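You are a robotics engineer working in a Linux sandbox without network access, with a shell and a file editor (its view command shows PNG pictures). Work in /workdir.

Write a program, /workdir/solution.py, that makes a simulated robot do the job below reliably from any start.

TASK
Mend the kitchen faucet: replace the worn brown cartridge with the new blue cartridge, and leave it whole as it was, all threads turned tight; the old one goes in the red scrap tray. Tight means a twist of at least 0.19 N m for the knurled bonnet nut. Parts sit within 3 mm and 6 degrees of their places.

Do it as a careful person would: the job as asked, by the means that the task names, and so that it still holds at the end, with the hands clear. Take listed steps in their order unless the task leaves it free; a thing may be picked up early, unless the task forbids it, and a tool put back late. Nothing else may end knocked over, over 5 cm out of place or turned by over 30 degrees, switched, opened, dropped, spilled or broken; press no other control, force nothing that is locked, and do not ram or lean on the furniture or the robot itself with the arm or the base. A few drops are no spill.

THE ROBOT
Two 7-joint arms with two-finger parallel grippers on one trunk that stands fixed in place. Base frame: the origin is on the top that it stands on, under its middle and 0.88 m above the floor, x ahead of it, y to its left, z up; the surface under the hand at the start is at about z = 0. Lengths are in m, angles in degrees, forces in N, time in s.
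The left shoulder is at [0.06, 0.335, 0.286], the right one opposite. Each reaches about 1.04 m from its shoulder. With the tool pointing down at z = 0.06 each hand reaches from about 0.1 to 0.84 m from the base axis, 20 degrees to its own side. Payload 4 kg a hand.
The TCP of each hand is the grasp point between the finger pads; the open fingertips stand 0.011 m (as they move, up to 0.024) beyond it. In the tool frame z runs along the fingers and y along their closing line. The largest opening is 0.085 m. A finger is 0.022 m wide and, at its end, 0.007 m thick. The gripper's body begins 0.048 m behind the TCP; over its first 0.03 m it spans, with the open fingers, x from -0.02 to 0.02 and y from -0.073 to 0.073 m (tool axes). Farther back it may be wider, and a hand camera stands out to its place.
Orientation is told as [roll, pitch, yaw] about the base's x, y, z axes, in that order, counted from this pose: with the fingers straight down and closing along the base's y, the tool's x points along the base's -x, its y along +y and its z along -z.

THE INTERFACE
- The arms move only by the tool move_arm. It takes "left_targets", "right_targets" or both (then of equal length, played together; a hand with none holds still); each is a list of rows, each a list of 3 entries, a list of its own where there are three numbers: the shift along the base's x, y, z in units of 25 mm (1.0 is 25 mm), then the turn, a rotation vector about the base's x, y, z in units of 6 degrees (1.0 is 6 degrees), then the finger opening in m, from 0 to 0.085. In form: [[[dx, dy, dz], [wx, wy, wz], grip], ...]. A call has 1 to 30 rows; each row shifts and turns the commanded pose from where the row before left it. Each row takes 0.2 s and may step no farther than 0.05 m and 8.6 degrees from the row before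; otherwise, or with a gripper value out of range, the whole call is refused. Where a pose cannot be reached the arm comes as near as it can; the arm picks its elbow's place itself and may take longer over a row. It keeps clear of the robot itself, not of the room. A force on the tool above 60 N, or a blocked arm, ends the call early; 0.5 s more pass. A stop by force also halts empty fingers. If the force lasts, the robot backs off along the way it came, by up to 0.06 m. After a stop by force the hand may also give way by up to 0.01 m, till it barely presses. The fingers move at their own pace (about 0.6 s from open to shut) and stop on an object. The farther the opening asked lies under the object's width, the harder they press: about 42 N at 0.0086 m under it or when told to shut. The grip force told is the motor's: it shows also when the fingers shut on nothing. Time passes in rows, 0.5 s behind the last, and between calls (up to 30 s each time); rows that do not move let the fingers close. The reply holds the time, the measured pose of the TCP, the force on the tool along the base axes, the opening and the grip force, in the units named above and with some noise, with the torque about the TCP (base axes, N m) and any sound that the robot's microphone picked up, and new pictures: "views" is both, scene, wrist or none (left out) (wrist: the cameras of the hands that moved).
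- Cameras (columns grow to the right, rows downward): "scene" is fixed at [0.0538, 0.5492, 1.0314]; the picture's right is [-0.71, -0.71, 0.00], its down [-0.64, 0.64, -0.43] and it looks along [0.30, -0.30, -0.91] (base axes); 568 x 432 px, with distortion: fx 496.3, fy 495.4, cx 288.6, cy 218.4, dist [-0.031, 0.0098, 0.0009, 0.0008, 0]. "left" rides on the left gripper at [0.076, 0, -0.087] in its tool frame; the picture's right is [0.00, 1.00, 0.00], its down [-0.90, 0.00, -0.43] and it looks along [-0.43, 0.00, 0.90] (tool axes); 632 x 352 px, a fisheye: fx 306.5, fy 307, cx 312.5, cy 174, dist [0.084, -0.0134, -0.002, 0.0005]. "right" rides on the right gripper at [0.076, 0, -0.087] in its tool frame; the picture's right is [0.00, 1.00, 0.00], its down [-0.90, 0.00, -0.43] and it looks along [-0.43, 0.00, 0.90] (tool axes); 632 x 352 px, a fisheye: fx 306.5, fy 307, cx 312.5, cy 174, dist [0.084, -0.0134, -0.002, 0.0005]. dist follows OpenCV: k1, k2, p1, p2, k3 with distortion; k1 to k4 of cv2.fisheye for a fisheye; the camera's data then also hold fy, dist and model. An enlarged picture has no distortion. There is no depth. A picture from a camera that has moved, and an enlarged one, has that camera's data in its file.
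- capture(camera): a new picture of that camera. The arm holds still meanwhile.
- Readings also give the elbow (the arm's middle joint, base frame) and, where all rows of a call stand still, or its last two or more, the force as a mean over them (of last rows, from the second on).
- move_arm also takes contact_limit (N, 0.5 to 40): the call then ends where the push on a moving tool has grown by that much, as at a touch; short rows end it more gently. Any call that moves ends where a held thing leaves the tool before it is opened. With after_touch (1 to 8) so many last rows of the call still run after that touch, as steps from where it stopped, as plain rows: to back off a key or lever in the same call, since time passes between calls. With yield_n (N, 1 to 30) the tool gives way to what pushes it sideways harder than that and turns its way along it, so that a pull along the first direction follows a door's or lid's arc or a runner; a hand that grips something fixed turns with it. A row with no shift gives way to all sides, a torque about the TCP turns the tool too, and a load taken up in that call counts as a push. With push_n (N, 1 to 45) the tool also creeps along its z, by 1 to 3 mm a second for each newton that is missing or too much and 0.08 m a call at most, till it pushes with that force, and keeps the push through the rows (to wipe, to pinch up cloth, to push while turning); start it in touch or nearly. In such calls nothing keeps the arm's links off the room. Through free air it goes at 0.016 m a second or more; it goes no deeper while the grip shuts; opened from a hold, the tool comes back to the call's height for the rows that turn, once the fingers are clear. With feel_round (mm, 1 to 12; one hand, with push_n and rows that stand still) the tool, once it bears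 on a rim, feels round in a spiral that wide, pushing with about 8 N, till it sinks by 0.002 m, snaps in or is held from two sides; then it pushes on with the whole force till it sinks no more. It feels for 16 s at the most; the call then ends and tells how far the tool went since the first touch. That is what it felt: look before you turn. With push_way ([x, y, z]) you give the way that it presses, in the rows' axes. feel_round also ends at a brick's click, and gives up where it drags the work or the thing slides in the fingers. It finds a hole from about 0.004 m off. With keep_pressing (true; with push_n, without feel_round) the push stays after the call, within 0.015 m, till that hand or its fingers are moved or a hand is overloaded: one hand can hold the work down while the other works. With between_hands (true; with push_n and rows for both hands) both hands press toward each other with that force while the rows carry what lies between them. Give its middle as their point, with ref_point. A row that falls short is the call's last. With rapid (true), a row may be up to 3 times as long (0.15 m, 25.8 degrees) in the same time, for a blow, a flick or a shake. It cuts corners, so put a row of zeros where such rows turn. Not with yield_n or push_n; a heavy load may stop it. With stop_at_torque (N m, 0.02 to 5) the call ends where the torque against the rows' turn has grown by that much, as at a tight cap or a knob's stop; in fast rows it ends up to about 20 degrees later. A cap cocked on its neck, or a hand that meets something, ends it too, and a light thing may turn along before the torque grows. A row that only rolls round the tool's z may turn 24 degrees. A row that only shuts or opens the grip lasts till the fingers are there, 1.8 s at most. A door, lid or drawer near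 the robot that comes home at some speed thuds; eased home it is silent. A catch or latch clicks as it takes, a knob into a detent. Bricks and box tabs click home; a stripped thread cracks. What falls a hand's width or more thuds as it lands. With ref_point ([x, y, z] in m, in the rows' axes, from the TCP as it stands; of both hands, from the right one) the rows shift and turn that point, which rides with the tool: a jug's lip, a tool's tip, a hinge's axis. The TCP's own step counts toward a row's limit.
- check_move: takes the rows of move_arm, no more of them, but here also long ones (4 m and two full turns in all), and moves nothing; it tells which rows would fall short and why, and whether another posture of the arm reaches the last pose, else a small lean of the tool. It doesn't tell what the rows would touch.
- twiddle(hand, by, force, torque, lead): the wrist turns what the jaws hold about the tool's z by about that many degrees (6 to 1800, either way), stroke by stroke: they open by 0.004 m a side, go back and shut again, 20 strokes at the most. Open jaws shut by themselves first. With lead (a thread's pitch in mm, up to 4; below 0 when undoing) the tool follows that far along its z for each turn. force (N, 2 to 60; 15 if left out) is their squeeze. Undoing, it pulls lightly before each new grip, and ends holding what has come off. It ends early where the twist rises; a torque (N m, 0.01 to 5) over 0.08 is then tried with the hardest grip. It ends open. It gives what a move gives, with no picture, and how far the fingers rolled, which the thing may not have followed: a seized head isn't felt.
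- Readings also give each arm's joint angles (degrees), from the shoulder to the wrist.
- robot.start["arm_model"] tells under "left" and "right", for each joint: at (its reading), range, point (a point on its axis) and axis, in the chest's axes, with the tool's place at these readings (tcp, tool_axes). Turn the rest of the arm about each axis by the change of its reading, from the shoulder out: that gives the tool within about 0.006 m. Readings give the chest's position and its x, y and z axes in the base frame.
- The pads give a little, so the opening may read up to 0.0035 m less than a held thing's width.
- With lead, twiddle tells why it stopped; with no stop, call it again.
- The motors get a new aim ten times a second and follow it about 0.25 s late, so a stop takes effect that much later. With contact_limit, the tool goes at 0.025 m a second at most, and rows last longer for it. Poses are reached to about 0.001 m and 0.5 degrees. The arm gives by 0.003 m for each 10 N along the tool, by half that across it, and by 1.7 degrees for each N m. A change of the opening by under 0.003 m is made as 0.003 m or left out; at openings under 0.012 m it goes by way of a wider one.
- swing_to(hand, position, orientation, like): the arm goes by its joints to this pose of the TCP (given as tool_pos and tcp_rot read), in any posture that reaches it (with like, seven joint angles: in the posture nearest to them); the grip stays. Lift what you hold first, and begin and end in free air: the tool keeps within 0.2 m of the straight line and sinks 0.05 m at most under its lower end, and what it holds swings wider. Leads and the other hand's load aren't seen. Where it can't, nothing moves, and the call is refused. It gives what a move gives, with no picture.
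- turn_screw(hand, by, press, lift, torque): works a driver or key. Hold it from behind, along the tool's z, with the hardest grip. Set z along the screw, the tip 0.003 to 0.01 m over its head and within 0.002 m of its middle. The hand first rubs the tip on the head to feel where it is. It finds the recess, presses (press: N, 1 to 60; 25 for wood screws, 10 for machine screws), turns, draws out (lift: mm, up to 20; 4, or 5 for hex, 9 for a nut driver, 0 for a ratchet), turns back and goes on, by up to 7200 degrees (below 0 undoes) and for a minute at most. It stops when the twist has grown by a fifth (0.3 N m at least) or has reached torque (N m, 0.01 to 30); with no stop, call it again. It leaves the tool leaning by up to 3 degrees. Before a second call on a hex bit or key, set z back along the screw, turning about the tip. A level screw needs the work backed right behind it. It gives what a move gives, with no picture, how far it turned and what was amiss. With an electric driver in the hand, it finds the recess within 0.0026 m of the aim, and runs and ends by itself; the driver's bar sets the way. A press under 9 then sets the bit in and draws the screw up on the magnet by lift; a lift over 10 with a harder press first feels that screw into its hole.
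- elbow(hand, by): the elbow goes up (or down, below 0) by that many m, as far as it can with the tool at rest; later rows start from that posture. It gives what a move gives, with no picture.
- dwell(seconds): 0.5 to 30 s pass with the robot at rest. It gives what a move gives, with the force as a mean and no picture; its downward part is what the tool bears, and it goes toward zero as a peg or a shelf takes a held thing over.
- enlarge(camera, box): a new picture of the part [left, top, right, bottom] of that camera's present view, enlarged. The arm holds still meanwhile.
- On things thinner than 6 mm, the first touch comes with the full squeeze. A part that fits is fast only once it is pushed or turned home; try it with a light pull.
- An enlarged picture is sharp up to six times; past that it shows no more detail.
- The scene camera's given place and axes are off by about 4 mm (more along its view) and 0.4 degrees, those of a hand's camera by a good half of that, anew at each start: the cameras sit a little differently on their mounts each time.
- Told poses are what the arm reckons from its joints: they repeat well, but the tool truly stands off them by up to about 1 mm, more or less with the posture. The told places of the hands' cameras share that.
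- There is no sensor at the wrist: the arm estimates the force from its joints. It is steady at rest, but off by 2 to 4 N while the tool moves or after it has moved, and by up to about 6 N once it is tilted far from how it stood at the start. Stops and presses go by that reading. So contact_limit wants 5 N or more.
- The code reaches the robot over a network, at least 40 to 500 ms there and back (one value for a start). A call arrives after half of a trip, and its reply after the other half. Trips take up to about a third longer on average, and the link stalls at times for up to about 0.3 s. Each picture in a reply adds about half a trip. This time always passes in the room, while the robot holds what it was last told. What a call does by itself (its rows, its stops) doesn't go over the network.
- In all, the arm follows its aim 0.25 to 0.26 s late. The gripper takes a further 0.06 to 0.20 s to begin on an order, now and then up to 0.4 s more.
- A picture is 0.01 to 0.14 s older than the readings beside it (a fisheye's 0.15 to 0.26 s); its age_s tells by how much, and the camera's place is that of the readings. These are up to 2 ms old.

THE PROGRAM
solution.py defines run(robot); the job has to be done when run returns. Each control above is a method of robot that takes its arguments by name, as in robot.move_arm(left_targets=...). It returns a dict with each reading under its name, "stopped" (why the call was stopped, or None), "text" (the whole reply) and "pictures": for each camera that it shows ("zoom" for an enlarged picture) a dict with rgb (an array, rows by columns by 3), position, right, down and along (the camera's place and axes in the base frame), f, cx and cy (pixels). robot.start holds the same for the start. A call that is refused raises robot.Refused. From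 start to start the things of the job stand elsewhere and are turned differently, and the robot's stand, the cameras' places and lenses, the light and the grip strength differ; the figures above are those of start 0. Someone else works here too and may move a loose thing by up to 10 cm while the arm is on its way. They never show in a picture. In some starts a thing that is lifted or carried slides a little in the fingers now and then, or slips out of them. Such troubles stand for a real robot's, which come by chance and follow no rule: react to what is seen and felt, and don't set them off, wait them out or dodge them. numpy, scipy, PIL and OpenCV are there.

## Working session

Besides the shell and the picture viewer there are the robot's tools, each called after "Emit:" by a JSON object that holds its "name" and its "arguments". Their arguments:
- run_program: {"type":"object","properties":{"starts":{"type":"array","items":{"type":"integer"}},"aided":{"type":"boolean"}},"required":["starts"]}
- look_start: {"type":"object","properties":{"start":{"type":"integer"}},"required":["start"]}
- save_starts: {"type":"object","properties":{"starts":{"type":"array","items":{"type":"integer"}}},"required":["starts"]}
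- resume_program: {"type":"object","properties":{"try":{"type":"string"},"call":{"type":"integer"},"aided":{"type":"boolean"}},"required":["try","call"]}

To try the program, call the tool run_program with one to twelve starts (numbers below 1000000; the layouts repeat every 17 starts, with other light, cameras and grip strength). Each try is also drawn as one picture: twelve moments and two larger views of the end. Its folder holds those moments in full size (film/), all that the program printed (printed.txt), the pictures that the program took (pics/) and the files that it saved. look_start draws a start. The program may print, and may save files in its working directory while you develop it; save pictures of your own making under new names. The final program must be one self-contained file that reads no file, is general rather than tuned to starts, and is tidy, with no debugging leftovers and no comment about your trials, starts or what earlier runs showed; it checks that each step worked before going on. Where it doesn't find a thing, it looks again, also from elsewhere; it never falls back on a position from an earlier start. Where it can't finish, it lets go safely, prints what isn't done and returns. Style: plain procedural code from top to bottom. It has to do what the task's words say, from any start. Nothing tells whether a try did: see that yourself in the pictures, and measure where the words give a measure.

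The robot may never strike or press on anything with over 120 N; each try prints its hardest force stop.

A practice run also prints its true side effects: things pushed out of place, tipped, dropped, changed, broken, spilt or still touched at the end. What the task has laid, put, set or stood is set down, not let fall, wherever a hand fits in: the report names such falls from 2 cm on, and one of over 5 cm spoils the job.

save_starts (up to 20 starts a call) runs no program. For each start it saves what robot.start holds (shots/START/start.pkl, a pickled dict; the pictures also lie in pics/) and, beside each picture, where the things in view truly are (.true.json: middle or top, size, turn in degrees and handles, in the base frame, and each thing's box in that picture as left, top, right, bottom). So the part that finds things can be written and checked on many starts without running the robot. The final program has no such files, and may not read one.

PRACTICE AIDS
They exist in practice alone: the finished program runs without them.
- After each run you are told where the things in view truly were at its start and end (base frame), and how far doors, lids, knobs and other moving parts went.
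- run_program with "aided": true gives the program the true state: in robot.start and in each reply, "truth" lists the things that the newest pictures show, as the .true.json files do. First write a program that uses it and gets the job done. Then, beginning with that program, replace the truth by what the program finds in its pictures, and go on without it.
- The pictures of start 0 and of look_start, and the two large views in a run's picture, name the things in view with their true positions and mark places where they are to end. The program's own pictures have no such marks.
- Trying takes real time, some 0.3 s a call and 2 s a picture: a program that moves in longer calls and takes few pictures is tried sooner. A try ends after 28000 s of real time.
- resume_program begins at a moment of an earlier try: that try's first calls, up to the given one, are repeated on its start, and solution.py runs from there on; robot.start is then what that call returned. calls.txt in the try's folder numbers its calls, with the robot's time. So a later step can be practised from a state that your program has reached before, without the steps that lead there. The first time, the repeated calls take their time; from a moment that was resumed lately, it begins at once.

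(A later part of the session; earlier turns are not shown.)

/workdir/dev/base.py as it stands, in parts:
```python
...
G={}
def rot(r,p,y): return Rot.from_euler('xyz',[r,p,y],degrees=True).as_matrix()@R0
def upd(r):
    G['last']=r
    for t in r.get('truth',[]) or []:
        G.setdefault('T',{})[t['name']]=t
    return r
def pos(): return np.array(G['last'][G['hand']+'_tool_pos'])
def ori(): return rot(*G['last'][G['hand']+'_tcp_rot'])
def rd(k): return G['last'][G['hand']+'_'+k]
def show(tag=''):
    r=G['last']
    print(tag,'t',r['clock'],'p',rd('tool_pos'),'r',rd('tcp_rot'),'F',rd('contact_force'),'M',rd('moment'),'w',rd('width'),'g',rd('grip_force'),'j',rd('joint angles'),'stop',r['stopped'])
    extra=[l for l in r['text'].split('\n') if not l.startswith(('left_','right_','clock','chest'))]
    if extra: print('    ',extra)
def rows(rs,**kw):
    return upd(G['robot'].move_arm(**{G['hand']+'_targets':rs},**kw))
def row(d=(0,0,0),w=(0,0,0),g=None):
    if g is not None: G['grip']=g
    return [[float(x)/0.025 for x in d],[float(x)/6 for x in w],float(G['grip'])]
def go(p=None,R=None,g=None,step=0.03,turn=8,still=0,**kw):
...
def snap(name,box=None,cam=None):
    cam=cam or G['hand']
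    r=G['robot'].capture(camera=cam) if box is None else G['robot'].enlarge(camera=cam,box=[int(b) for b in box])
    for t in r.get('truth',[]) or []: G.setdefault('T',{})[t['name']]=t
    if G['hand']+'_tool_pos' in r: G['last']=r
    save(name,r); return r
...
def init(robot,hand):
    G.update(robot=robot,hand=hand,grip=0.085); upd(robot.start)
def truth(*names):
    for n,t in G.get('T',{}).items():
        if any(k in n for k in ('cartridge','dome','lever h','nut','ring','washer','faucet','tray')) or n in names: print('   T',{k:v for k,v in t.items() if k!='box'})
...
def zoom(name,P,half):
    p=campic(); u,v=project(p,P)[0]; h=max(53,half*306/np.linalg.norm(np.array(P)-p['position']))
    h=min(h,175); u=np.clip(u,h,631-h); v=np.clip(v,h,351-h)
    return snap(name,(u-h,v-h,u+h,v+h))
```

View /workdir/pics/a.png

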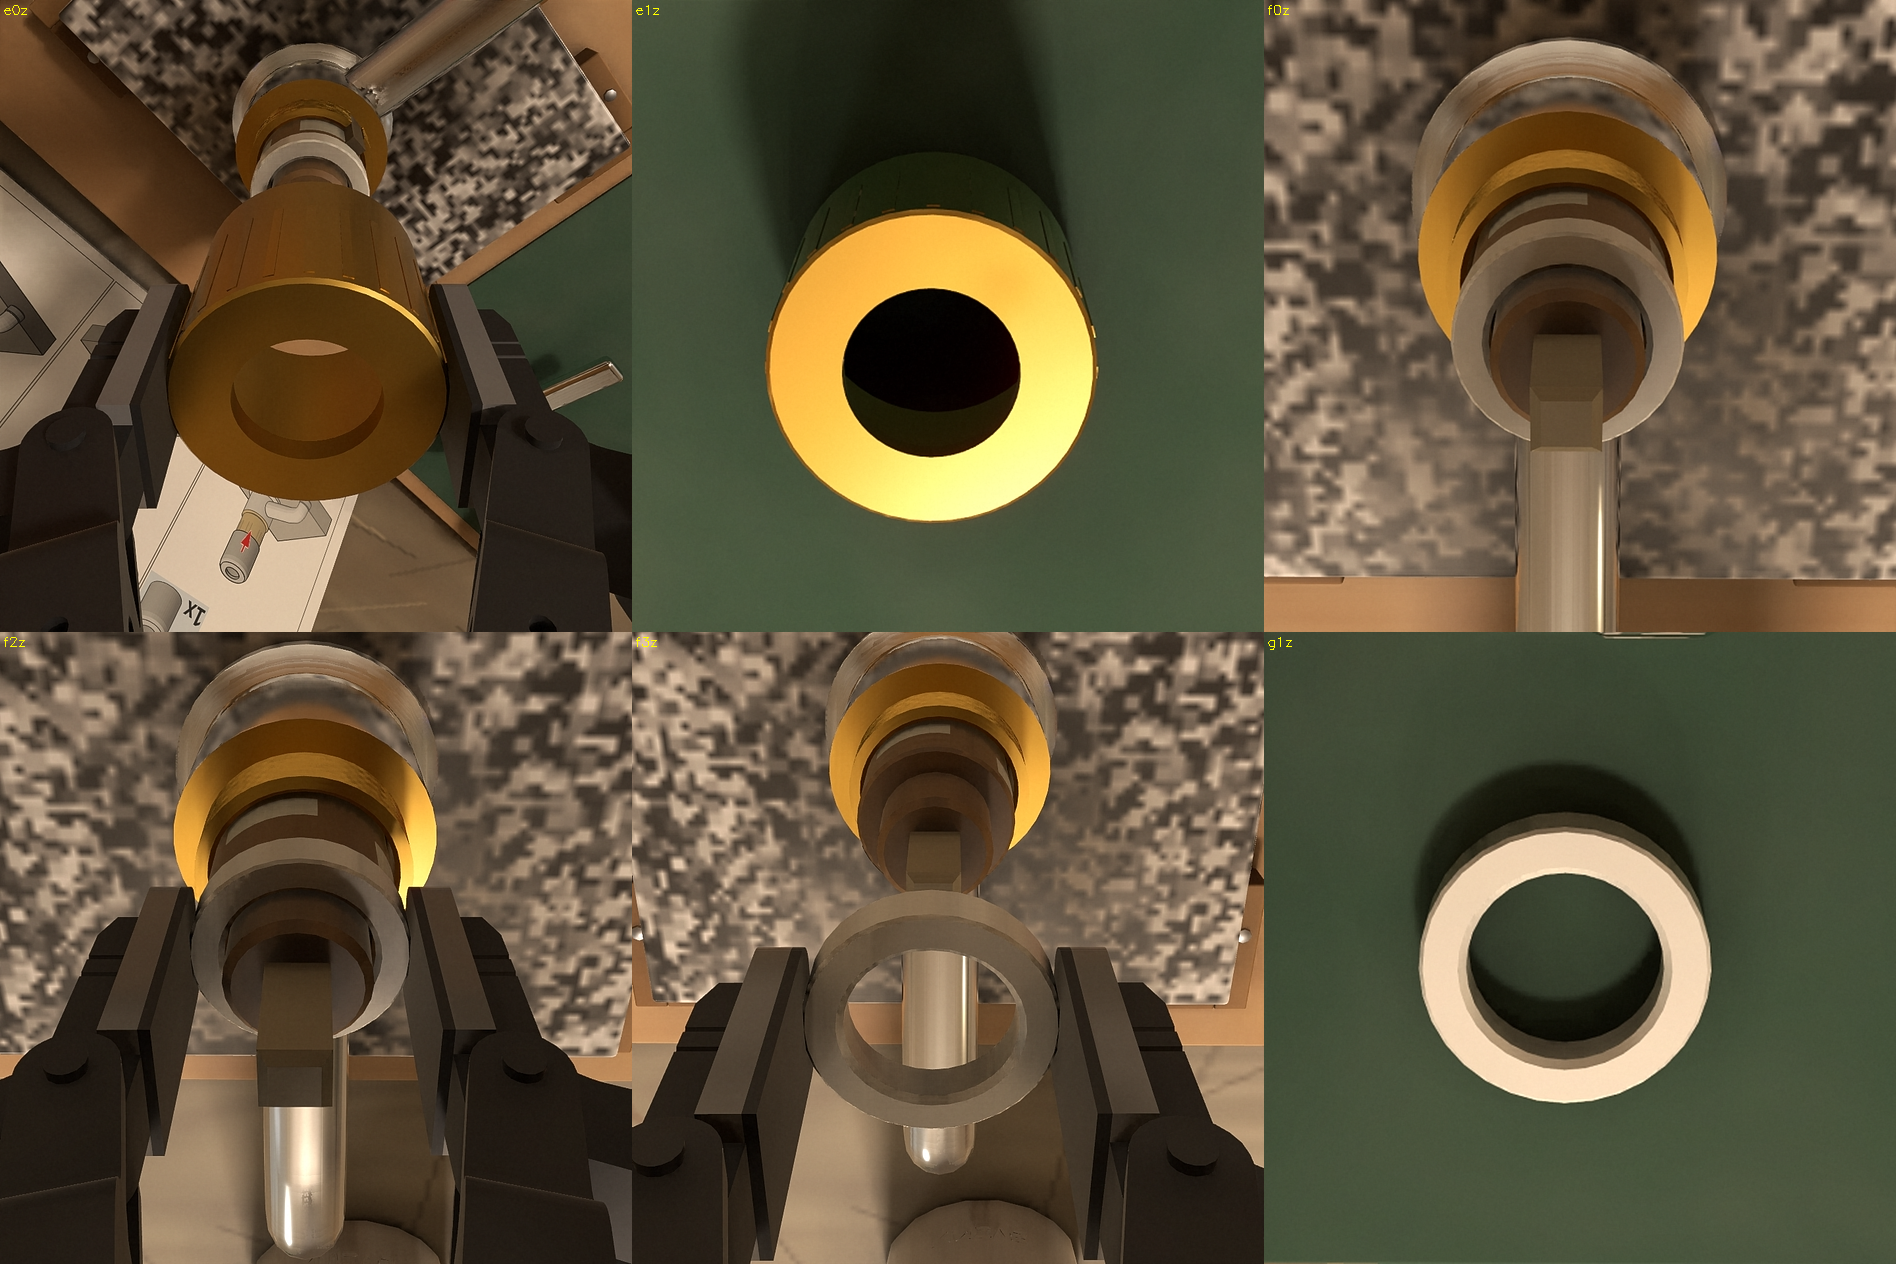

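View /workdir/pics/b.png

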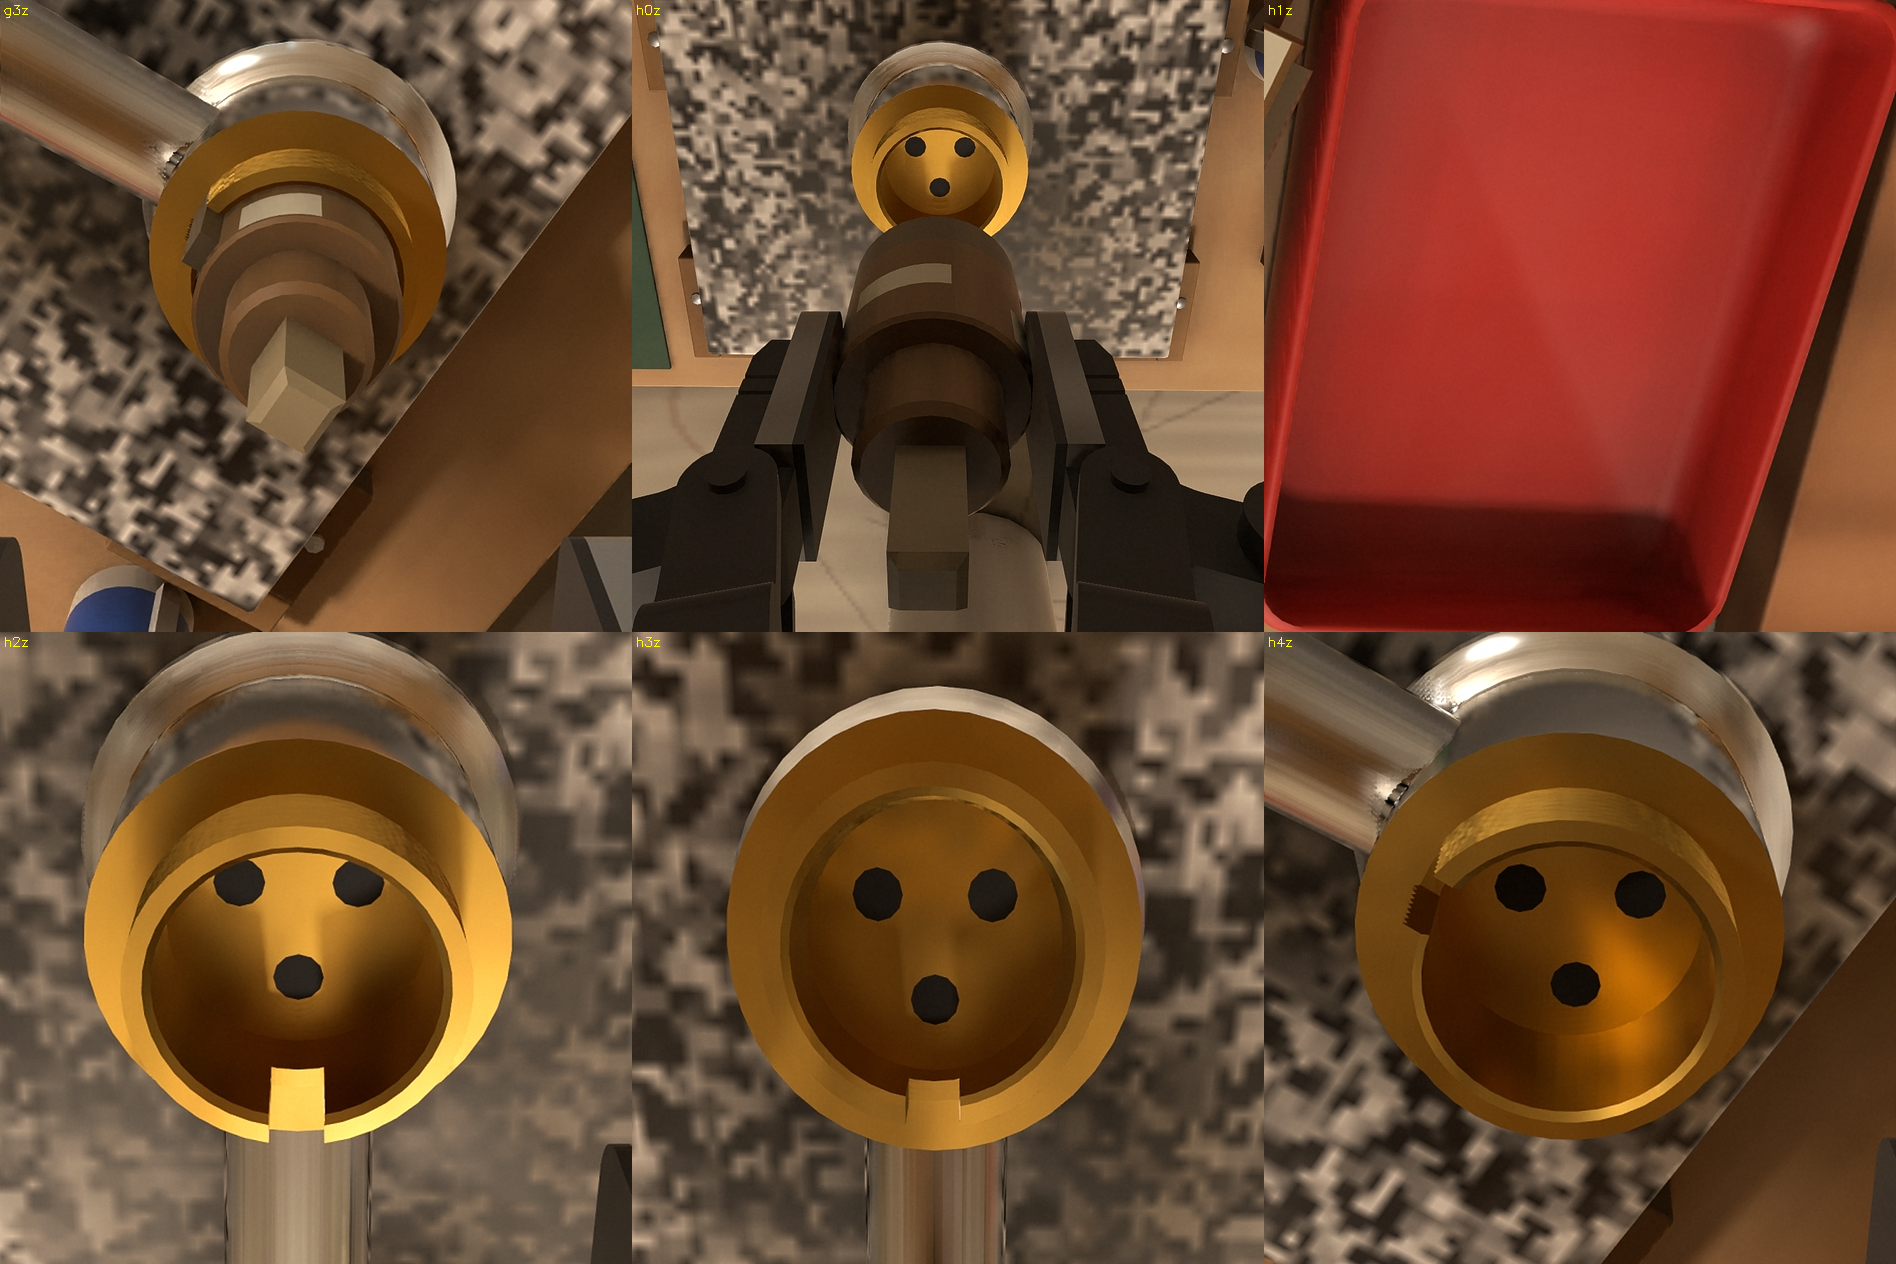

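```bash
cd /workdir; cat > dev/aided.py <<'EOF'
EZ=np.array([0,0,1.])
NAMES=dict(lever='lever handle',dome='dome cover',nut='knurled bonnet nut',ring='pressure ring',old='worn brown cartridge',new='new blue cartridge')
WID=dict(lever=.038,dome=.056,nut=.05,ring=.037,old=.024,new=.024)
HGT=dict(lever=.035,dome=.049,nut=.042,ring=.008,old=.076,new=.076)
SEAT=dict(lever=.138,dome=.087,nut=.090,ring=.119,old=.079,new=.079)
TIP=dict(lever=.004,dome=.016,nut=.012,ring=.0012,old=.042,new=.042)
def reach(w): return 0.011+np.sqrt(.05715**2-(w/2-.0051)**2)-.0432
def wrap(a): return (a+180)%360-180
def bearing(p):
    s=1 if G['hand']=='left' else -1
    return np.degrees(np.arctan2(p[1]-s*.335,p[0]-.06))
def yaw(): return rd('tcp_rot')[2]
def goy(p,y,g=None):
    s=-1 if G['hand']=='left' else 1
    j=rd('joint angles')[6]; b=bearing(p)-bearing(pos())
    d=min((wrap(y-yaw())+k for k in (-360,0,360)),key=lambda d:abs(j+s*(d-b)))
    if abs(d)>30:
        n=int(np.ceil(abs(d)/22)); rows([row(w=(0,0,d/n),g=g)]*n)
    r=go(p,rot(0,0,y),g,step=0.025)
    if np.linalg.norm(pos()-p)>0.003 or r['stopped']: show('SHORT %s'%np.round(p,3))
def fine(p,y):
    for i in range(3):
        if np.linalg.norm((pos()-p)[:2])<0.00025 and abs(wrap(y-yaw()))<0.3: break
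        go(p,rot(0,0,y))
N=[0]
def pic(tag,P=None,half=0.05):
    N[0]+=1; name='%03d_%s'%(N[0],tag)
    r=snap(name) if P is None else zoom(name,P,half)
    return {t['name']:t for t in r.get('truth',[])}
def where(k,T=None):
    t=(T or G['T']).get(NAMES[k]) or G['T'][NAMES[k]]
    c=np.array(t['centre']); y=np.radians(t['yaw']+90); f=np.array([np.cos(y),np.sin(y),0])
    if k=='lever': c=c+f*0.0335
    if k in('old','new'): c=c+f*0.0017
    c[2]-=HGT[k]/2
    return c,t['yaw']+90,t['tilt']
def held(k,tag):
    T=pic(k+'_'+tag,pos()-EZ*0.02,0.055)
    c,y,tilt=where(k,T); d=ori().T@(c-pos())
    print('HELD',k,tag,np.round(d*1000,1),'yaw',round(wrap(y-yaw()),1),'tilt',tilt,'w',rd('width'),'t',G['last']['clock'], 'slip' if G['last']['stopped'] else '')
    return c,y,tilt
class Lost(Exception): pass
def check(k):
    if rd('width')<WID[k]-0.006 or 'le' in (G['last']['stopped'] or '').replace('left hand',''):
        show('LOST '+k); pic('lost'); G['robot'].dwell(seconds=2); go(pos()+EZ*0.05); pic('lost'); snap('lost_scene',cam='scene'); truth(); print('LOSTAT',G['T'][NAMES[k]]); raise Lost()
def gz(k): return TIP[k]+reach(WID[k])
def setdown(k,m,y,z):
    goy(np.r_[m[:2],pos()[2]],y); check(k)
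    go(np.r_[m[:2],z+gz(k)+0.02]); check(k); held(k,'low')
    go(np.r_[m[:2],z+gz(k)-0.008],step=0.004,contact_limit=6); show('set '+k)
    rows([row(g=WID[k]+0.02)]); go(np.r_[m[:2],0.2]); pic(k+'_laid',np.r_[m[:2],z+HGT[k]/2])
def job(robot):
    init(robot,'left')
    for cam in ('left','right'):
        if 'dome cover' not in G['T']: print('NOT SEEN'); return
    c,a,_=where('dome'); c[2]=0
    hand='left' if c[1]>0 else 'right'; s=1 if hand=='left' else -1
    G['hand']='right' if s>0 else 'left'
    p=pos(); go([0.3,-s*0.5,0.42],rot(0,0,yaw()+bearing([0.3,-s*0.5])-bearing(p)),step=0.04); show('parked')
    G['hand']=hand
    ex=np.array([np.cos(np.radians(a)),np.sin(np.radians(a)),0]); ey=np.array([-ex[1],ex[0],0]); Y=a+180
    go(c-ex*0.02+EZ*0.27,rot(0,0,yaw()+bearing(c)-bearing(pos()))); goy(c-ex*0.02+EZ*0.26,Y); show('above'); pic('over')
    for dy in (-110,0,110):
        goy(c+EZ*0.25,Y+dy); pic('cal',c+EZ*0.16,0.04); show('cal')
    spots=dict(lever=c+ex*0.04+ey*0.29,dome=c+ex*0.04+ey*0.19,nut=c-ex*0.06+ey*0.19,ring=c-ex*0.09+ey*0.28)
    for k in ('lever','dome','nut','ring','old'):
        goy(c+EZ*0.22,Y,WID[k]+0.02); pic(k+'_seated',c+EZ*(SEAT[k]+HGT[k]/2))
        p=c+EZ*(SEAT[k]+gz(k)); go(p+EZ*0.015); fine(p,Y); go(p)
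        if k=='nut':
            r=upd(robot.twiddle(hand=hand,by=-1800,force=30,torque=1.5,lead=-1.5)); show('tw'); G['grip']=0
            if rd('width')>0.052:
                r=upd(robot.twiddle(hand=hand,by=-720,force=30,torque=1.5,lead=-1.5)); show('tw')
        else: rows([row(g=0)]); show('grip '+k)
        held(k,'gripped')
        up=0.165-SEAT[k] if k!='old' else 0.035
        rows([row((0,0,0.004))]*5+[row((0,0,(up-0.02)/5))]*5); show('up '+k); check(k); held(k,'up')
        if k=='old':
            t=G['T']['red scrap tray']; m=np.array(t.get('centre',t.get('top'))); setdown(k,m,Y,0.019)
        else: setdown(k,spots[k],Y,0.017)
    for k in ('new','ring','nut','dome','lever'):
        for attempt in range(4):
            m,y,tilt=where(k); yy=Y
            if k=='new':
                yy=a+90 if (m-c)@ex>0.04 and (m-c)@ey>-0.06 else (a-90 if (m-c)@ex>0.04 else Y)
                if (m-c)@ex>0.04 and (m-c)@ey>-0.06: yy=a-90
            if k=='lever': yy=y+180
            goy(np.r_[m[:2],0.2],yy,WID[k]+0.025); pic(k+'_over'); T=pic(k+'_loose',m+EZ*HGT[k]/2)
            m2,y,tilt=where(k,T)
            if np.linalg.norm(m2-m)>0.004: print('MOVED',k,m,m2); continue
            p=m+EZ*gz(k); go(p+EZ*0.04); T=pic(k+'_near',m+EZ*HGT[k]/2); m2,y,tilt=where(k,T)
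            if np.linalg.norm(m2-m)>0.004: print('MOVED near',k,m,m2); go(np.r_[m[:2],0.2]); continue
            fine(p+EZ*0.01,yy); go(p); T=pic(k+'_between',m+EZ*HGT[k]/2); m2,y,tilt=where(k,T)
            if np.linalg.norm(m2-m)>0.004: print('MOVED between',k,m,m2); go(np.r_[m[:2],0.2]); continue
            break
        rows([row(g=0)]); show('grip '+k); held(k,'gripped')
        zc=(0.165 if k!='new' else 0.112)+gz(k)
        go(np.r_[pos()[:2],zc],step=0.02); check(k); m,y,tilt=held(k,'up')
        yy=yaw()+a-y if k in('new','lever') else Y
        goy(c+EZ*zc,yy); check(k); m,y,tilt=held(k,'over')
        if k in('new','lever'): yy=yaw()+wrap(a-y)
        off=pos()-m
        fine(c+EZ*zc+off*[1,1,0],yy); pic(k+'_aim',pos()-EZ*0.06,0.06)
        z=SEAT[k]+off[2]+(0.005 if k=='nut' else 0)
        r=go(np.r_[pos()[:2],z-0.004],step=0.005,contact_limit=8); show('in '+k); print('GAP',k,round((pos()[2]-z)*1000,1)); held(k,'in')
        if k=='lever':
            r=rows([row()]*10,push_n=35); show('push'); print('GAP',k,round((pos()[2]-z)*1000,1))
        if k=='nut':
            for i in range(2):
                r=upd(robot.twiddle(hand=hand,by=1800,force=30,torque=0.4,lead=1.5)); show('tw'); G['grip']=0.075
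                print(pic('nut_turned',c+EZ*0.12).get(NAMES[k]))
                if r['stopped']: break
        rows([row(g=min(0.085,WID[k]+0.02))]); go(np.r_[pos()[:2],0.22]); T=pic(k+'_fitted',c+EZ*(SEAT[k]+HGT[k]/2))
        m,y,tilt=where(k,T); print('FITTED',k,np.round((m-c-EZ*SEAT[k])*1000,1),wrap(y-a),tilt)
    go(np.r_[pos()[:2],0.3])
def run(robot):
    try: job(robot)
    except Lost: pass
EOF
cat dev/base.py dev/aided.py > solution.py
```

```text
(no output)
```

Emit:
{"name": "run_program", "arguments": {"starts": [1,3], "aided": true}}

```text
start 1: the program ran to its end; ended at 459 s after 238 calls; force stops 0; side effects: none; picture: runs/007_start1/film.png
truly, at the start (base frame, m): new blue cartridge middle [0.367, 0.197, 0.053], turned 170.0 degrees; dome cover middle [0.344, 0.333, 0.112], turned -93.0 degrees; lever handle middle [0.31, 0.335, 0.155], turned -93.0 degrees; red scrap tray top [0.317, 0.044, 0.019], turned -93.0 degrees; outlet tester middle [0.564, 0.068, 0.377], turned -93.0 degrees; sander switch middle [0.496, -0.004, 0.108], turned to -25.0 degrees (shut -25.0, open 25.0); laser measure middle [0.609, 0.326, 0.374], turned 177.0 degrees; tape measure middle [0.586, -0.064, 0.38], turned -113.0 degrees; red scrap tray middle [0.317, 0.044, 0.029], turned -93.0 degrees; line laser middle [0.601, 0.196, 0.408], turned 177.0 degrees; orbital sander middle [0.539, -0.02, 0.078], turned 87.0 degrees; stud finder middle [0.627, 0.645, 0.376], turned 177.0 degrees; carpenters pencil middle [0.575, -0.173, 0.364], turned 180.0 degrees; stud finder button middle [0.642, 0.644, 0.395], slid to -0.0 (shut 0.0, open 0.003); sander battery middle [0.616, -0.013, 0.083], turned 87.0 degrees; faucet body middle [0.296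, 0.336, 0.058], turned -93.0 degrees
truly, at the end (base frame, m): new blue cartridge middle [0.342, 0.333, 0.117], turned -93.0 degrees; dome cover middle [0.344, 0.332, 0.112], turned -93.0 degrees; lever handle middle [0.311, 0.335, 0.157], turned -93.0 degrees; worn brown cartridge middle [0.316, 0.044, 0.057], turned -92.0 degrees; red scrap tray top [0.317, 0.044, 0.019], turned -93.0 degrees; faucet body middle [0.296, 0.336, 0.058], turned -93.0 degrees; faucet job board middle [0.334, 0.334, 0.015], turned -93.0 degrees; line laser middle [0.601, 0.196, 0.408], turned 177.0 degrees; faucet leaflet middle [0.585, 0.326, 0.133], turned -92.0 degrees; outlet tester middle [0.564, 0.068, 0.377], turned -93.0 degrees; red scrap tray middle [0.317, 0.044, 0.029], turned -93.0 degrees; sander switch middle [0.496, -0.004, 0.108], turned to -25.0 degrees (shut -25.0, open 25.0)
truly, parts that move: sander switch turns from -25 (shut) to 25 (open) degrees: -25 at the start, -25 to -25 on the way, -25 at the end; stud finder button slides from 0 (shut) to 3 (open) mm: -0 at the start, -0 to -0 on the way, -0 at the end; sanding pad turns from 0 (shut) to 360 (open) degrees: -0 at the start, -0 to -0 on the way, -0 at the end; charged battery gauge button slides from 0 (shut) to 2 (open) mm: -0 at the start, -0 to -0 on the way, -0 at the end; flat battery gauge button slides from 0 (shut) to 2 (open) mm: -0 at the start, -0 to -0 on the way, -0 at the end; staple gun lever turns from 0 (shut) to 24 (open) degrees: -0 at the start, -0 to -0 on the way, -0 at the end; charged battery release button slides from 0 (shut) to 3 (open) mm: -0 at the start, -0 to -0 on the way, -0 at the end
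2, 0.0, 176.9] F [-0.1, 2.4, 0.3] M [-0.17, -0.15, -0.05] w 0.0561 g 48.1 j [-30.0, 33.2, -0.5, 117.5, 0.9, 29.1, 31.9] stop None
     ["left joints allow a turn about the tool's z of: [210.0, -270.0]"]
HELD dome gripped [-0.4  0.1 36.7] yaw -179.9 tilt 0 w 0.0561 t 418.1 
HELD dome up [-0.6 -0.  37.3] yaw -179.9 tilt 0 w 0.0561 t 420.5 
HELD dome over [-0.2 -0.3 37.1] yaw -179.9 tilt 0 w 0.0561 t 422.8 
in dome t 429.7 p [0.3439, 0.3319, 0.1242] r [0.2, 0.1, 176.9] F [-0.4, -0.1, 1.1] M [0.14, -0.08, 0.01] w 0.0561 g 48.3 j [-8.6, 15.0, -9.2, 130.7, 3.9, 34.4, -0.4] stop stopped in row 17 (left hand): the force on the tool changed by as much as was asked; the commanded pose now lies on the row's line, as far along as the tool got
     ["left joints allow a turn about the tool's z of: [260.0, -270.0]", "stopped in row 17 (left hand): the force on the tool changed by as much as was asked; the commanded pose now lies on the row's line, as far along as the tool got"]
GAP dome 0.1
HELD dome in [ 0.  -0.2 36.7] yaw -179.9 tilt 0 w 0.0561 t 429.7 slip
FITTED dome [ 0.  -1.   0.5] 0.0 0
grip lever t 441.9 p [0.3972, 0.6193, 0.0447] r [0.3, 0.1, 176.0] F [-1.2, -0.5, 0.7] M [0.33, -0.13, 0.02] w 0.0381 g 48.5 j [-39.2, 39.1, 2.7, 106.2, -3.5, 35.0, 48.2] stop None
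     ["left joints allow a turn about the tool's z of: [190.0, -280.0]"]
HELD lever gripped [ 0.1 -0.5 27.2] yaw -180.0 tilt 0 w 0.0381 t 441.9 
HELD lever up [ 0.1  0.2 27.7] yaw 179.9 tilt 0 w 0.0381 t 444.3 
HELD lever over [ 0.5  0.1 28.1] yaw 179.9 tilt 0 w 0.0381 t 447.4 
in lever t 451.8 p [0.3431, 0.3325, 0.178] r [0.0, 0.0, 177.1] F [-1.2, 0.7, 0.5] M [0.01, -0.07, 0.11] w 0.0381 g 48.4 j [-7.8, 7.7, -7.8, 125.6, 1.5, 46.8, 1.9] stop stopped in row 6 (left hand): the force on the tool changed by as much as was asked; the commanded pose now lies on the row's line, as far along as the tool got
     ["left joints allow a turn about the tool's z of: [180.0, -180.0]", "stopped in row 6 (left hand): the force on the tool changed by as much as was asked; the commanded pose now lies on the row's line, as far along as the tool got"]
GAP lever 11.9
HELD lever in [ 1.4  0.2 27.5] yaw 179.9 tilt 0 w 0.0381 t 451.8 slip
push t 454.5 p [0.3447, 0.3328, 0.1603] r [-0.1, 0.4, 177.2] F [-3.5, 1.1, 25.8] M [0.03, 0.23, -0.16] w 0.0381 g 48.4 j [-7.5, 9.8, -7.6, 127.6, 2.0, 42.3, 1.3] stop None
     ["left joints allow a turn about the tool's z of: [260.0, -190.0]"]
GAP lever -5.8
FITTED lever [0.5 0.2 1.5] 0.0 0

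start 3: the program ran to its end; ended at 485 s after 233 calls; force stops 0; side effects: none; picture: runs/007_start3/film.png
truly, at the start (base frame, m): new blue cartridge middle [0.424, -0.281, 0.053], turned -164.0 degrees; dome cover middle [0.33, -0.219, 0.112], turned -83.0 degrees; lever handle middle [0.297, -0.223, 0.155], turned -83.0 degrees; red scrap tray top [0.353, -0.508, 0.019], turned -83.0 degrees; outlet tester middle [0.592, -0.442, 0.377], turned -83.0 degrees; moisture meter middle [0.564, 0.018, 0.373], turned -173.0 degrees; voltage pen middle [0.579, -0.081, 0.37], turned -173.0 degrees; line laser middle [0.607, -0.31, 0.408], turned -173.0 degrees; tape measure middle [0.637, -0.568, 0.38], turned -103.0 degrees; moisture meter button middle [0.592, 0.021, 0.389], slid to -0.0 (shut 0.0, open 0.003); laser measure middle [0.593, -0.18, 0.374], turned -173.0 degrees; voltage pen button middle [0.626, -0.076, 0.383], slid to -0.0 (shut 0.0, open 0.003); laser measure button middle [0.608, -0.179, 0.391], slid to -0.0 (shut 0.0, open 0.003); stud finder middle [0.556, 0.137, 0.376], turned -173.0 degrees; stud finder button middle [0.571, 0.139, 0.395], slid to -0.0 (shut 0.0, open 0.003); carpenters pencil middle [0.645, -0.678, 0.364], turned -170.0 degrees
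truly, at the end (base frame, m): new blue cartridge middle [0.329, -0.219, 0.117], turned -83.0 degrees; dome cover middle [0.33, -0.218, 0.112], turned -73.0 degrees; lever handle middle [0.297, -0.222, 0.157], turned -84.0 degrees; worn brown cartridge middle [0.352, -0.506, 0.057], turned -84.0 degrees; red scrap tray top [0.353, -0.508, 0.019], turned -83.0 degrees; tees drawer middle [0.523, 0.476, 0.385], slid to 0.0 (shut 0.0, open 0.133); elbows drawer middle [0.508, 0.606, 0.385], slid to 0.0 (shut 0.0, open 0.133); brads drawer middle [0.523, 0.476, 0.307], slid to -0.0 (shut 0.0, open 0.133); pucks drawer middle [0.508, 0.606, 0.307], slid to 0.0 (shut 0.0, open 0.133); faucet body middle [0.283, -0.224, 0.058], turned -83.0 degrees; laser measure middle [0.593, -0.18, 0.374], turned -173.0 degrees; wedges drawer middle [0.538, 0.346, 0.385], slid to 0.0 (shut 0.0, open 0.133); faucet job board middle [0.32, -0.22, 0.015], turned -83.0 degrees; laser measure button middle [0.608, -0.179, 0.391], slid to -0.0 (shut 0.0, open 0.003); voltage pen middle [0.579, -0.081, 0.37], turned -173.0 degrees; spares drawer middle [0.538, 0.346, 0.307], slid to 0.0 (shut 0.0, open 0.133)
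truly, parts that move: moisture meter button slides from 0 (shut) to 3 (open) mm: -0 at the start, -0 to -0 on the way, -0 at the end; voltage pen button slides from 0 (shut) to 3 (open) mm: -0 at the start, -0 to -0 on the way, -0 at the end; laser measure button slides from 0 (shut) to 3 (open) mm: -0 at the start, -0 to -0 on the way, -0 at the end; stud finder button slides from 0 (shut) to 3 (open) mm: -0 at the start, -0 to -0 on the way, -0 at the end; tees drawer slides from 0 (shut) to 133 (open) mm: 0 at the start, 0 to 0 on the way, 0 at the end; elbows drawer slides from 0 (shut) to 133 (open) mm: 0 at the start, 0 to 0 on the way, 0 at the end; brads drawer slides from 0 (shut) to 133 (open) mm: -0 at the start, -0 to -0 on the way, -0 at the end; pucks drawer slides from 0 (shut) to 133 (open) mm: 0 at the start, 0 to 0 on the way, 0 at the end
3.0] F [1.4, 0.6, 3.8] M [-0.06, 0.08, 0.19] w 0.0553 g 45.7 j [58.1, 31.1, 2.4, 122.6, -2.8, 26.6, -46.6] stop None
     ["right joints allow a turn about the tool's z of: [190.0, -290.0]"]
HELD dome gripped [ 0.1 -0.4 37. ] yaw -170.0 tilt 0 w 0.0553 t 444.5 
HELD dome up [-0.2 -0.6 37.8] yaw -171.0 tilt 0 w 0.0553 t 447.1 
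HELD dome over [ 0.4 -0.2 38.1] yaw -170.9 tilt 0 w 0.0553 t 449.8 
in dome t 454.4 p [0.33, -0.2187, 0.1247] r [-0.1, 0.1, -173.1] F [-0.3, -1.2, 2.6] M [0.16, -0.14, 0.1] w 0.0553 g 45.5 j [35.6, 15.3, 16.4, 130.1, -7.5, 35.3, -6.7] stop stopped in row 16 (right hand): the force on the tool changed by as much as was asked; the commanded pose now lies on the row's line, as far along as the tool got
     ["right joints allow a turn about the tool's z of: [250.0, -280.0]", "stopped in row 16 (right hand): the force on the tool changed by as much as was asked; the commanded pose now lies on the row's line, as far along as the tool got"]
GAP dome -0.4
HELD dome in [ 0.  -0.6 37.2] yaw -169.9 tilt 0 w 0.0553 t 454.4 slip
FITTED dome [0.  1.  0.5] 10.0 0
grip lever t 466.1 p [0.3336, 0.0725, 0.0447] r [0.0, 0.0, -173.1] F [0.8, -0.1, 1.0] M [-0.02, -0.09, 0.0] w 0.038 g 45.2 j [59.3, 42.6, 5.7, 97.6, -6.0, 40.1, -43.5] stop None
     ["right joints allow a turn about the tool's z of: [180.0, -270.0]"]
HELD lever gripped [-0.3 -0.  27.2] yaw 179.1 tilt 0 w 0.038 t 466.1 
HELD lever up [-0.4  0.1 28.4] yaw 179.1 tilt 0 w 0.038 t 468.9 
HELD lever over [ 1.2 -0.5 27.7] yaw 179.9 tilt 0 w 0.038 t 472.4 
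in lever t 476.4 p [0.3296, -0.2194, 0.1772] r [-0.2, 0.0, -172.9] F [0.9, -0.1, -1.6] M [0.24, 0.03, 0.17] w 0.038 g 45.0 j [33.3, 8.3, 12.9, 125.1, -2.8, 46.8, -11.6] stop stopped in row 5 (right hand): the force on the tool changed by as much as was asked; the commanded pose now lies on the row's line, as far along as the tool got
     ["right joints allow a turn about the tool's z of: [170.0, -190.0]", "stopped in row 5 (right hand): the force on the tool changed by as much as was asked; the commanded pose now lies on the row's line, as far along as the tool got"]
GAP lever 11.5
HELD lever in [ 0.7 -0.3 27.7] yaw 179.9 tilt 0 w 0.038 t 476.4 slip
push t 479.3 p [0.331, -0.2187, 0.1606] r [0.0, 0.6, -173.0] F [-2.7, -3.0, 29.0] M [0.16, -0.07, 0.28] w 0.038 g 45.0 j [33.2, 10.2, 12.7, 126.9, -3.1, 42.6, -11.5] stop None
     ["right joints allow a turn about the tool's z of: [250.0, -280.0]"]
GAP lever -5.1
FITTED lever [0.3 0.5 1.5] -1.0 0
```

```bash
cd /workdir; for s in 1 3; do grep -E "^(tw|GAP|FITTED|MOVED|SHORT|LOST|\{|up |HELD (new|nut|old))|heard|rolled" runs/007_start$s/printed.txt | sed -e 's/left joints allow a turn about the tool.s z of//' | cut -c1-210; echo; done; du -sh runs; df -h /workdir
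```

```text
up lever t 30.6 p [0.3444, 0.3334, 0.1921] r [0.1, 0.3, 176.9] F [-2.7, 0.9, -2.1] M [-0.03, -0.38, -0.38] w 0.0381 g 48.7 j [50.4, 7.6, 57.7, 125.8, -8.5, 50.2, 15.6] stop None
     [": [160.0, -270.0]", 'heard: pop']
up dome t 53.0 p [0.3439, 0.3336, 0.2011] r [0.1, -0.3, 176.9] F [-2.2, -0.1, -1.0] M [0.04, -0.25, -0.21] w 0.0561 g 48.3 j [47.9, 6.1, 54.1, 124.3, -6.4, 52.6, 13.0] stop None
tw t 131.2 p [0.3438, 0.3334, 0.1258] r [0.0, -0.4, 66.6] F [-0.2, -0.2, 0.5] M [0.01, -0.07, -0.05] w 0.0744 g 0.1 j [58.3, 52.9, 100.7, 132.7, -55.3, 72.1, -174.1] stop None
     ['fingers rolled: -790.0', 'strokes: 5']
tw t 183.9 p [0.3441, 0.3326, 0.1316] r [0.3, -0.1, 66.5] F [-0.3, 0.5, -1.0] M [-0.1, 0.11, -0.12] w 0.0499 g 48.6 j [57.7, 56.8, 104.7, 131.8, -55.5, 78.0, -171.7] stop it has come off its thread and is still
     ['fingers rolled: -540.0', 'strokes: 4', 'stopped: it has come off its thread and is still held']
HELD nut gripped [-0.3  0.1 32.6] yaw 178.5 tilt 1 w 0.0499 t 183.9 slip
up nut t 186.6 p [0.3436, 0.3326, 0.2077] r [0.3, -0.1, 66.4] F [-0.9, 1.4, -1.9] M [-0.02, -0.03, -0.33] w 0.0499 g 48.4 j [58.1, 59.5, 121.0, 123.8, -47.6, 94.8, -170.2] stop None
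HELD nut up [-0.5 -0.4 32.7] yaw 178.6 tilt 1 w 0.0499 t 186.6 
HELD nut low [ 0.4 -0.4 32.4] yaw 179.2 tilt 1 w 0.0499 t 194.8 
up ring t 211.5 p [0.3443, 0.3337, 0.1893] r [-0.1, -0.2, 177.2] F [0.0, 1.5, 0.6] M [0.07, 0.07, -0.11] w 0.0367 g 48.2 j [28.6, 6.4, 32.6, 125.2, -4.4, 49.6, 9.5] stop None
HELD old gripped [-0.7 -0.4 66.6] yaw -180.0 tilt 0 w 0.024 t 230.7 
up old t 233.4 p [0.3439, 0.3331, 0.1807] r [-0.1, 0.3, 177.0] F [-0.8, -0.2, 0.2] M [0.08, -0.06, -0.13] w 0.024 g 48.5 j [25.8, 7.0, 29.6, 126.5, -4.6, 47.2, 9.8] stop None
HELD old up [-0.5  0.3 66.7] yaw -180.0 tilt 0 w 0.024 t 233.4 
HELD old low [ 0.4  0.4 66.4] yaw -180.0 tilt 1 w 0.024 t 237.9 
HELD new gripped [-0.5  0.3 66. ] yaw 82.8 tilt 0 w 0.0235 t 251.0 
HELD new up [-0.4 -0.3 65.9] yaw 82.9 tilt 0 w 0.0235 t 252.7 
HELD new over [-0.3  0.2 65.7] yaw 83.0 tilt 0 w 0.0235 t 256.4 
GAP new 0.2
HELD new in [-0.6  0.3 65.9] yaw 83.0 tilt 0 w 0.0235 t 261.4 slip
FITTED new [-0.3 -0.1  0. ] 0.0 0
GAP ring -0.1
FITTED ring [0. 0. 0.] 0.0 0
HELD nut gripped [-0.3 -0.8 33.6] yaw 178.2 tilt 0 w 0.0499 t 297.5 
HELD nut up [-0.2 -0.2 33.8] yaw 178.1 tilt 0 w 0.0499 t 299.9 
HELD nut over [-0.   0.5 33.2] yaw 178.1 tilt 0 w 0.0499 t 302.2 
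GAP nut -0.6
HELD nut in [ 0.3 -0.3 33.6] yaw 178.8 tilt 0 w 0.0499 t 308.7 slip
tw t 376.9 p [0.3439, 0.3333, 0.1237] r [0.2, 0.0, -63.4] F [0.0, 2.1, 1.3] M [-0.01, 0.07, -0.1] w 0.0744 g 0.1 j [-55.1, 51.6, -90.2, 129.6, 58.7, 66.9, 175.4] stop None
     ['fingers rolled: 960.0', 'strokes: 6']
{'name': 'knurled bonnet nut', 'centre': [0.344, 0.333, 0.111], 'size': [0.05, 0.05, 0.042], 'yaw': 25.0, 'tilt': 0, 'foot_top_z': [0.09, 0.132]}
tw t 403.5 p [0.3441, 0.3331, 0.1232] r [0.0, -0.1, 48.3] F [-1.1, 0.2, -0.2] M [0.22, -0.06, -0.22] w 0.0748 g 0.0 j [-47.8, 28.0, -62.3, 129.6, 37.6, 43.0, 90.8] stop the twist at the wrist rose to the torque
     ['fingers rolled: 119.0', 'strokes: 3', 'stopped: the twist at the wrist rose to the torque asked for']
{'name': 'knurled bonnet nut', 'centre': [0.344, 0.333, 0.111], 'size': [0.05, 0.05, 0.042], 'yaw': -95.0, 'tilt': 0, 'foot_top_z': [0.09, 0.132]}
FITTED nut [0. 0. 0.] -2.0 0
GAP dome 0.1
FITTED dome [ 0.  -1.   0.5] 0.0 0
GAP lever 11.9
GAP lever -5.8
FITTED lever [0.5 0.2 1.5] 0.0 0

up lever t 34.4 p [0.3305, -0.2191, 0.1927] r [0.0, 0.1, -173.0] F [-0.5, -0.1, -1.0] M [0.12, -0.23, -0.16] w 0.038 g 45.3 j [60.8, 7.6, 43.6, 124.0, -6.8, 50.5, -6.2] stop None
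     ["right joints allow a turn about the tool's z of: [250.0, -190.0]", 'heard: pop']
up dome t 56.0 p [0.3303, -0.219, 0.2015] r [-0.1, -0.5, -172.9] F [0.6, 0.2, 0.7] M [0.12, -0.09, -0.17] w 0.056 g 45.6 j [60.7, 6.9, 43.3, 122.7, -6.1, 52.9, -6.9] stop None
tw t 137.2 p [0.3309, -0.2189, 0.1259] r [0.3, 0.2, 86.1] F [0.9, 0.6, 1.4] M [0.07, -0.02, 0.06] w 0.0745 g 0.0 j [-31.3, 53.7, -90.9, 127.4, 58.9, 69.7, 175.5] stop None
     ['fingers rolled: -800.0', 'strokes: 5']
tw t 189.2 p [0.3317, -0.2191, 0.1319] r [-0.1, 0.2, 85.9] F [1.4, 0.3, -0.9] M [0.09, 0.18, -0.21] w 0.05 g 44.9 j [-31.1, 57.4, -95.7, 127.2, 60.3, 75.2, 172.2] stop it has come off its thread and is still he
     ['fingers rolled: -540.0', 'strokes: 4', 'stopped: it has come off its thread and is still held']
HELD nut gripped [-0.2  0.8 31.9] yaw -179.9 tilt 1 w 0.05 t 189.2 slip
up nut t 192.1 p [0.3309, -0.2193, 0.2078] r [-0.1, 0.2, 85.9] F [-0.2, -2.0, -1.9] M [0.42, -0.11, -0.2] w 0.05 g 45.4 j [-31.5, 60.0, -112.0, 119.6, 53.5, 92.2, 171.1] stop None
HELD nut up [-0.3  1.  32.8] yaw -179.9 tilt 1 w 0.05 t 192.1 
HELD nut low [-1.1 -0.1 32.3] yaw -180.0 tilt 1 w 0.05 t 200.9 
up ring t 219.2 p [0.3294, -0.2189, 0.1897] r [0.2, -0.2, -173.0] F [0.3, -0.1, 0.9] M [0.16, -0.07, -0.13] w 0.0367 g 45.8 j [13.1, 7.7, -10.2, 122.9, 1.9, 49.8, -17.5] stop None
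HELD old gripped [-0.5 -1.3 65.9] yaw -179.9 tilt 1 w 0.024 t 239.4 
up old t 242.4 p [0.3305, -0.2193, 0.1803] r [0.0, 0.1, -173.1] F [0.4, 0.6, -1.9] M [-0.06, 0.02, -0.18] w 0.024 g 45.3 j [15.0, 8.5, -8.0, 124.1, 1.7, 47.5, -17.1] stop None
HELD old up [ 0.1 -0.5 65.3] yaw -179.9 tilt 1 w 0.024 t 242.4 
HELD old low [ 0.3 -1.5 66. ] yaw -179.9 tilt 1 w 0.024 t 247.2 
HELD new gripped [ 0.1 -1.1 66.6] yaw 8.0 tilt 0 w 0.0235 t 264.9 
HELD new up [ 0.2 -0.1 66.5] yaw 8.0 tilt 0 w 0.0235 t 266.9 
HELD new over [-0.3  0.6 66.6] yaw 8.1 tilt 0 w 0.0235 t 270.6 
GAP new -0.2
HELD new in [ 0.   0.3 66.4] yaw 8.2 tilt 0 w 0.0235 t 276.3 slip
FITTED new [-0.3  0.2  0. ] 0.0 0
GAP ring 0.0
FITTED ring [0. 0. 0.] 0.0 0
HELD nut gripped [-0.7 -0.3 33.7] yaw 179.9 tilt 0 w 0.05 t 317.4 
HELD nut up [-0.2 -0.5 34. ] yaw 179.9 tilt 0 w 0.05 t 320.0 
HELD nut over [-0.3 -1.2 34.1] yaw 179.9 tilt 1 w 0.05 t 322.6 
GAP nut -1.4
HELD nut in [-0.3 -0.2 33.7] yaw 179.8 tilt 0 w 0.05 t 327.1 slip
tw t 396.2 p [0.3304, -0.2191, 0.1248] r [0.2, 0.1, -43.2] F [0.4, 0.1, 1.3] M [0.15, -0.04, 0.05] w 0.0745 g 0.1 j [80.2, 51.3, 97.8, 131.3, -55.3, 70.7, -175.4] stop None
     ['fingers rolled: 950.0', 'strokes: 6']
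{'name': 'knurled bonnet nut', 'centre': [0.33, -0.219, 0.111], 'size': [0.05, 0.05, 0.042], 'yaw': 46.0, 'tilt': 0, 'foot_top_z': [0.09, 0.132]}
tw t 423.0 p [0.3312, -0.2187, 0.1241] r [0.1, -0.4, 62.2] F [-1.0, -0.5, 0.9] M [0.07, -0.24, 0.04] w 0.0747 g 0.1 j [73.8, 27.1, 70.0, 131.2, -37.8, 45.3, -95.3] stop the twist at the wrist rose to the torque
     ['fingers rolled: 119.0', 'strokes: 3', 'stopped: the twist at the wrist rose to the torque asked for']
{'name': 'knurled bonnet nut', 'centre': [0.33, -0.219, 0.111], 'size': [0.05, 0.05, 0.042], 'yaw': -82.0, 'tilt': 0, 'foot_top_z': [0.09, 0.132]}
FITTED nut [0. 0. 0.] 1.0 0
MOVED near dome [ 0.347  -0.025   0.0175] [ 0.256  -0.033   0.0175]
GAP dome -0.4
FITTED dome [0.  1.  0.5] 10.0 0
GAP lever 11.5
GAP lever -5.1
FITTED lever [0.3 0.5 1.5] -1.0 0

468M	runs
Filesystem      Size  Used Avail Use% Mounted on
/dev/vda        252G  1.9G   80G   3% /
```

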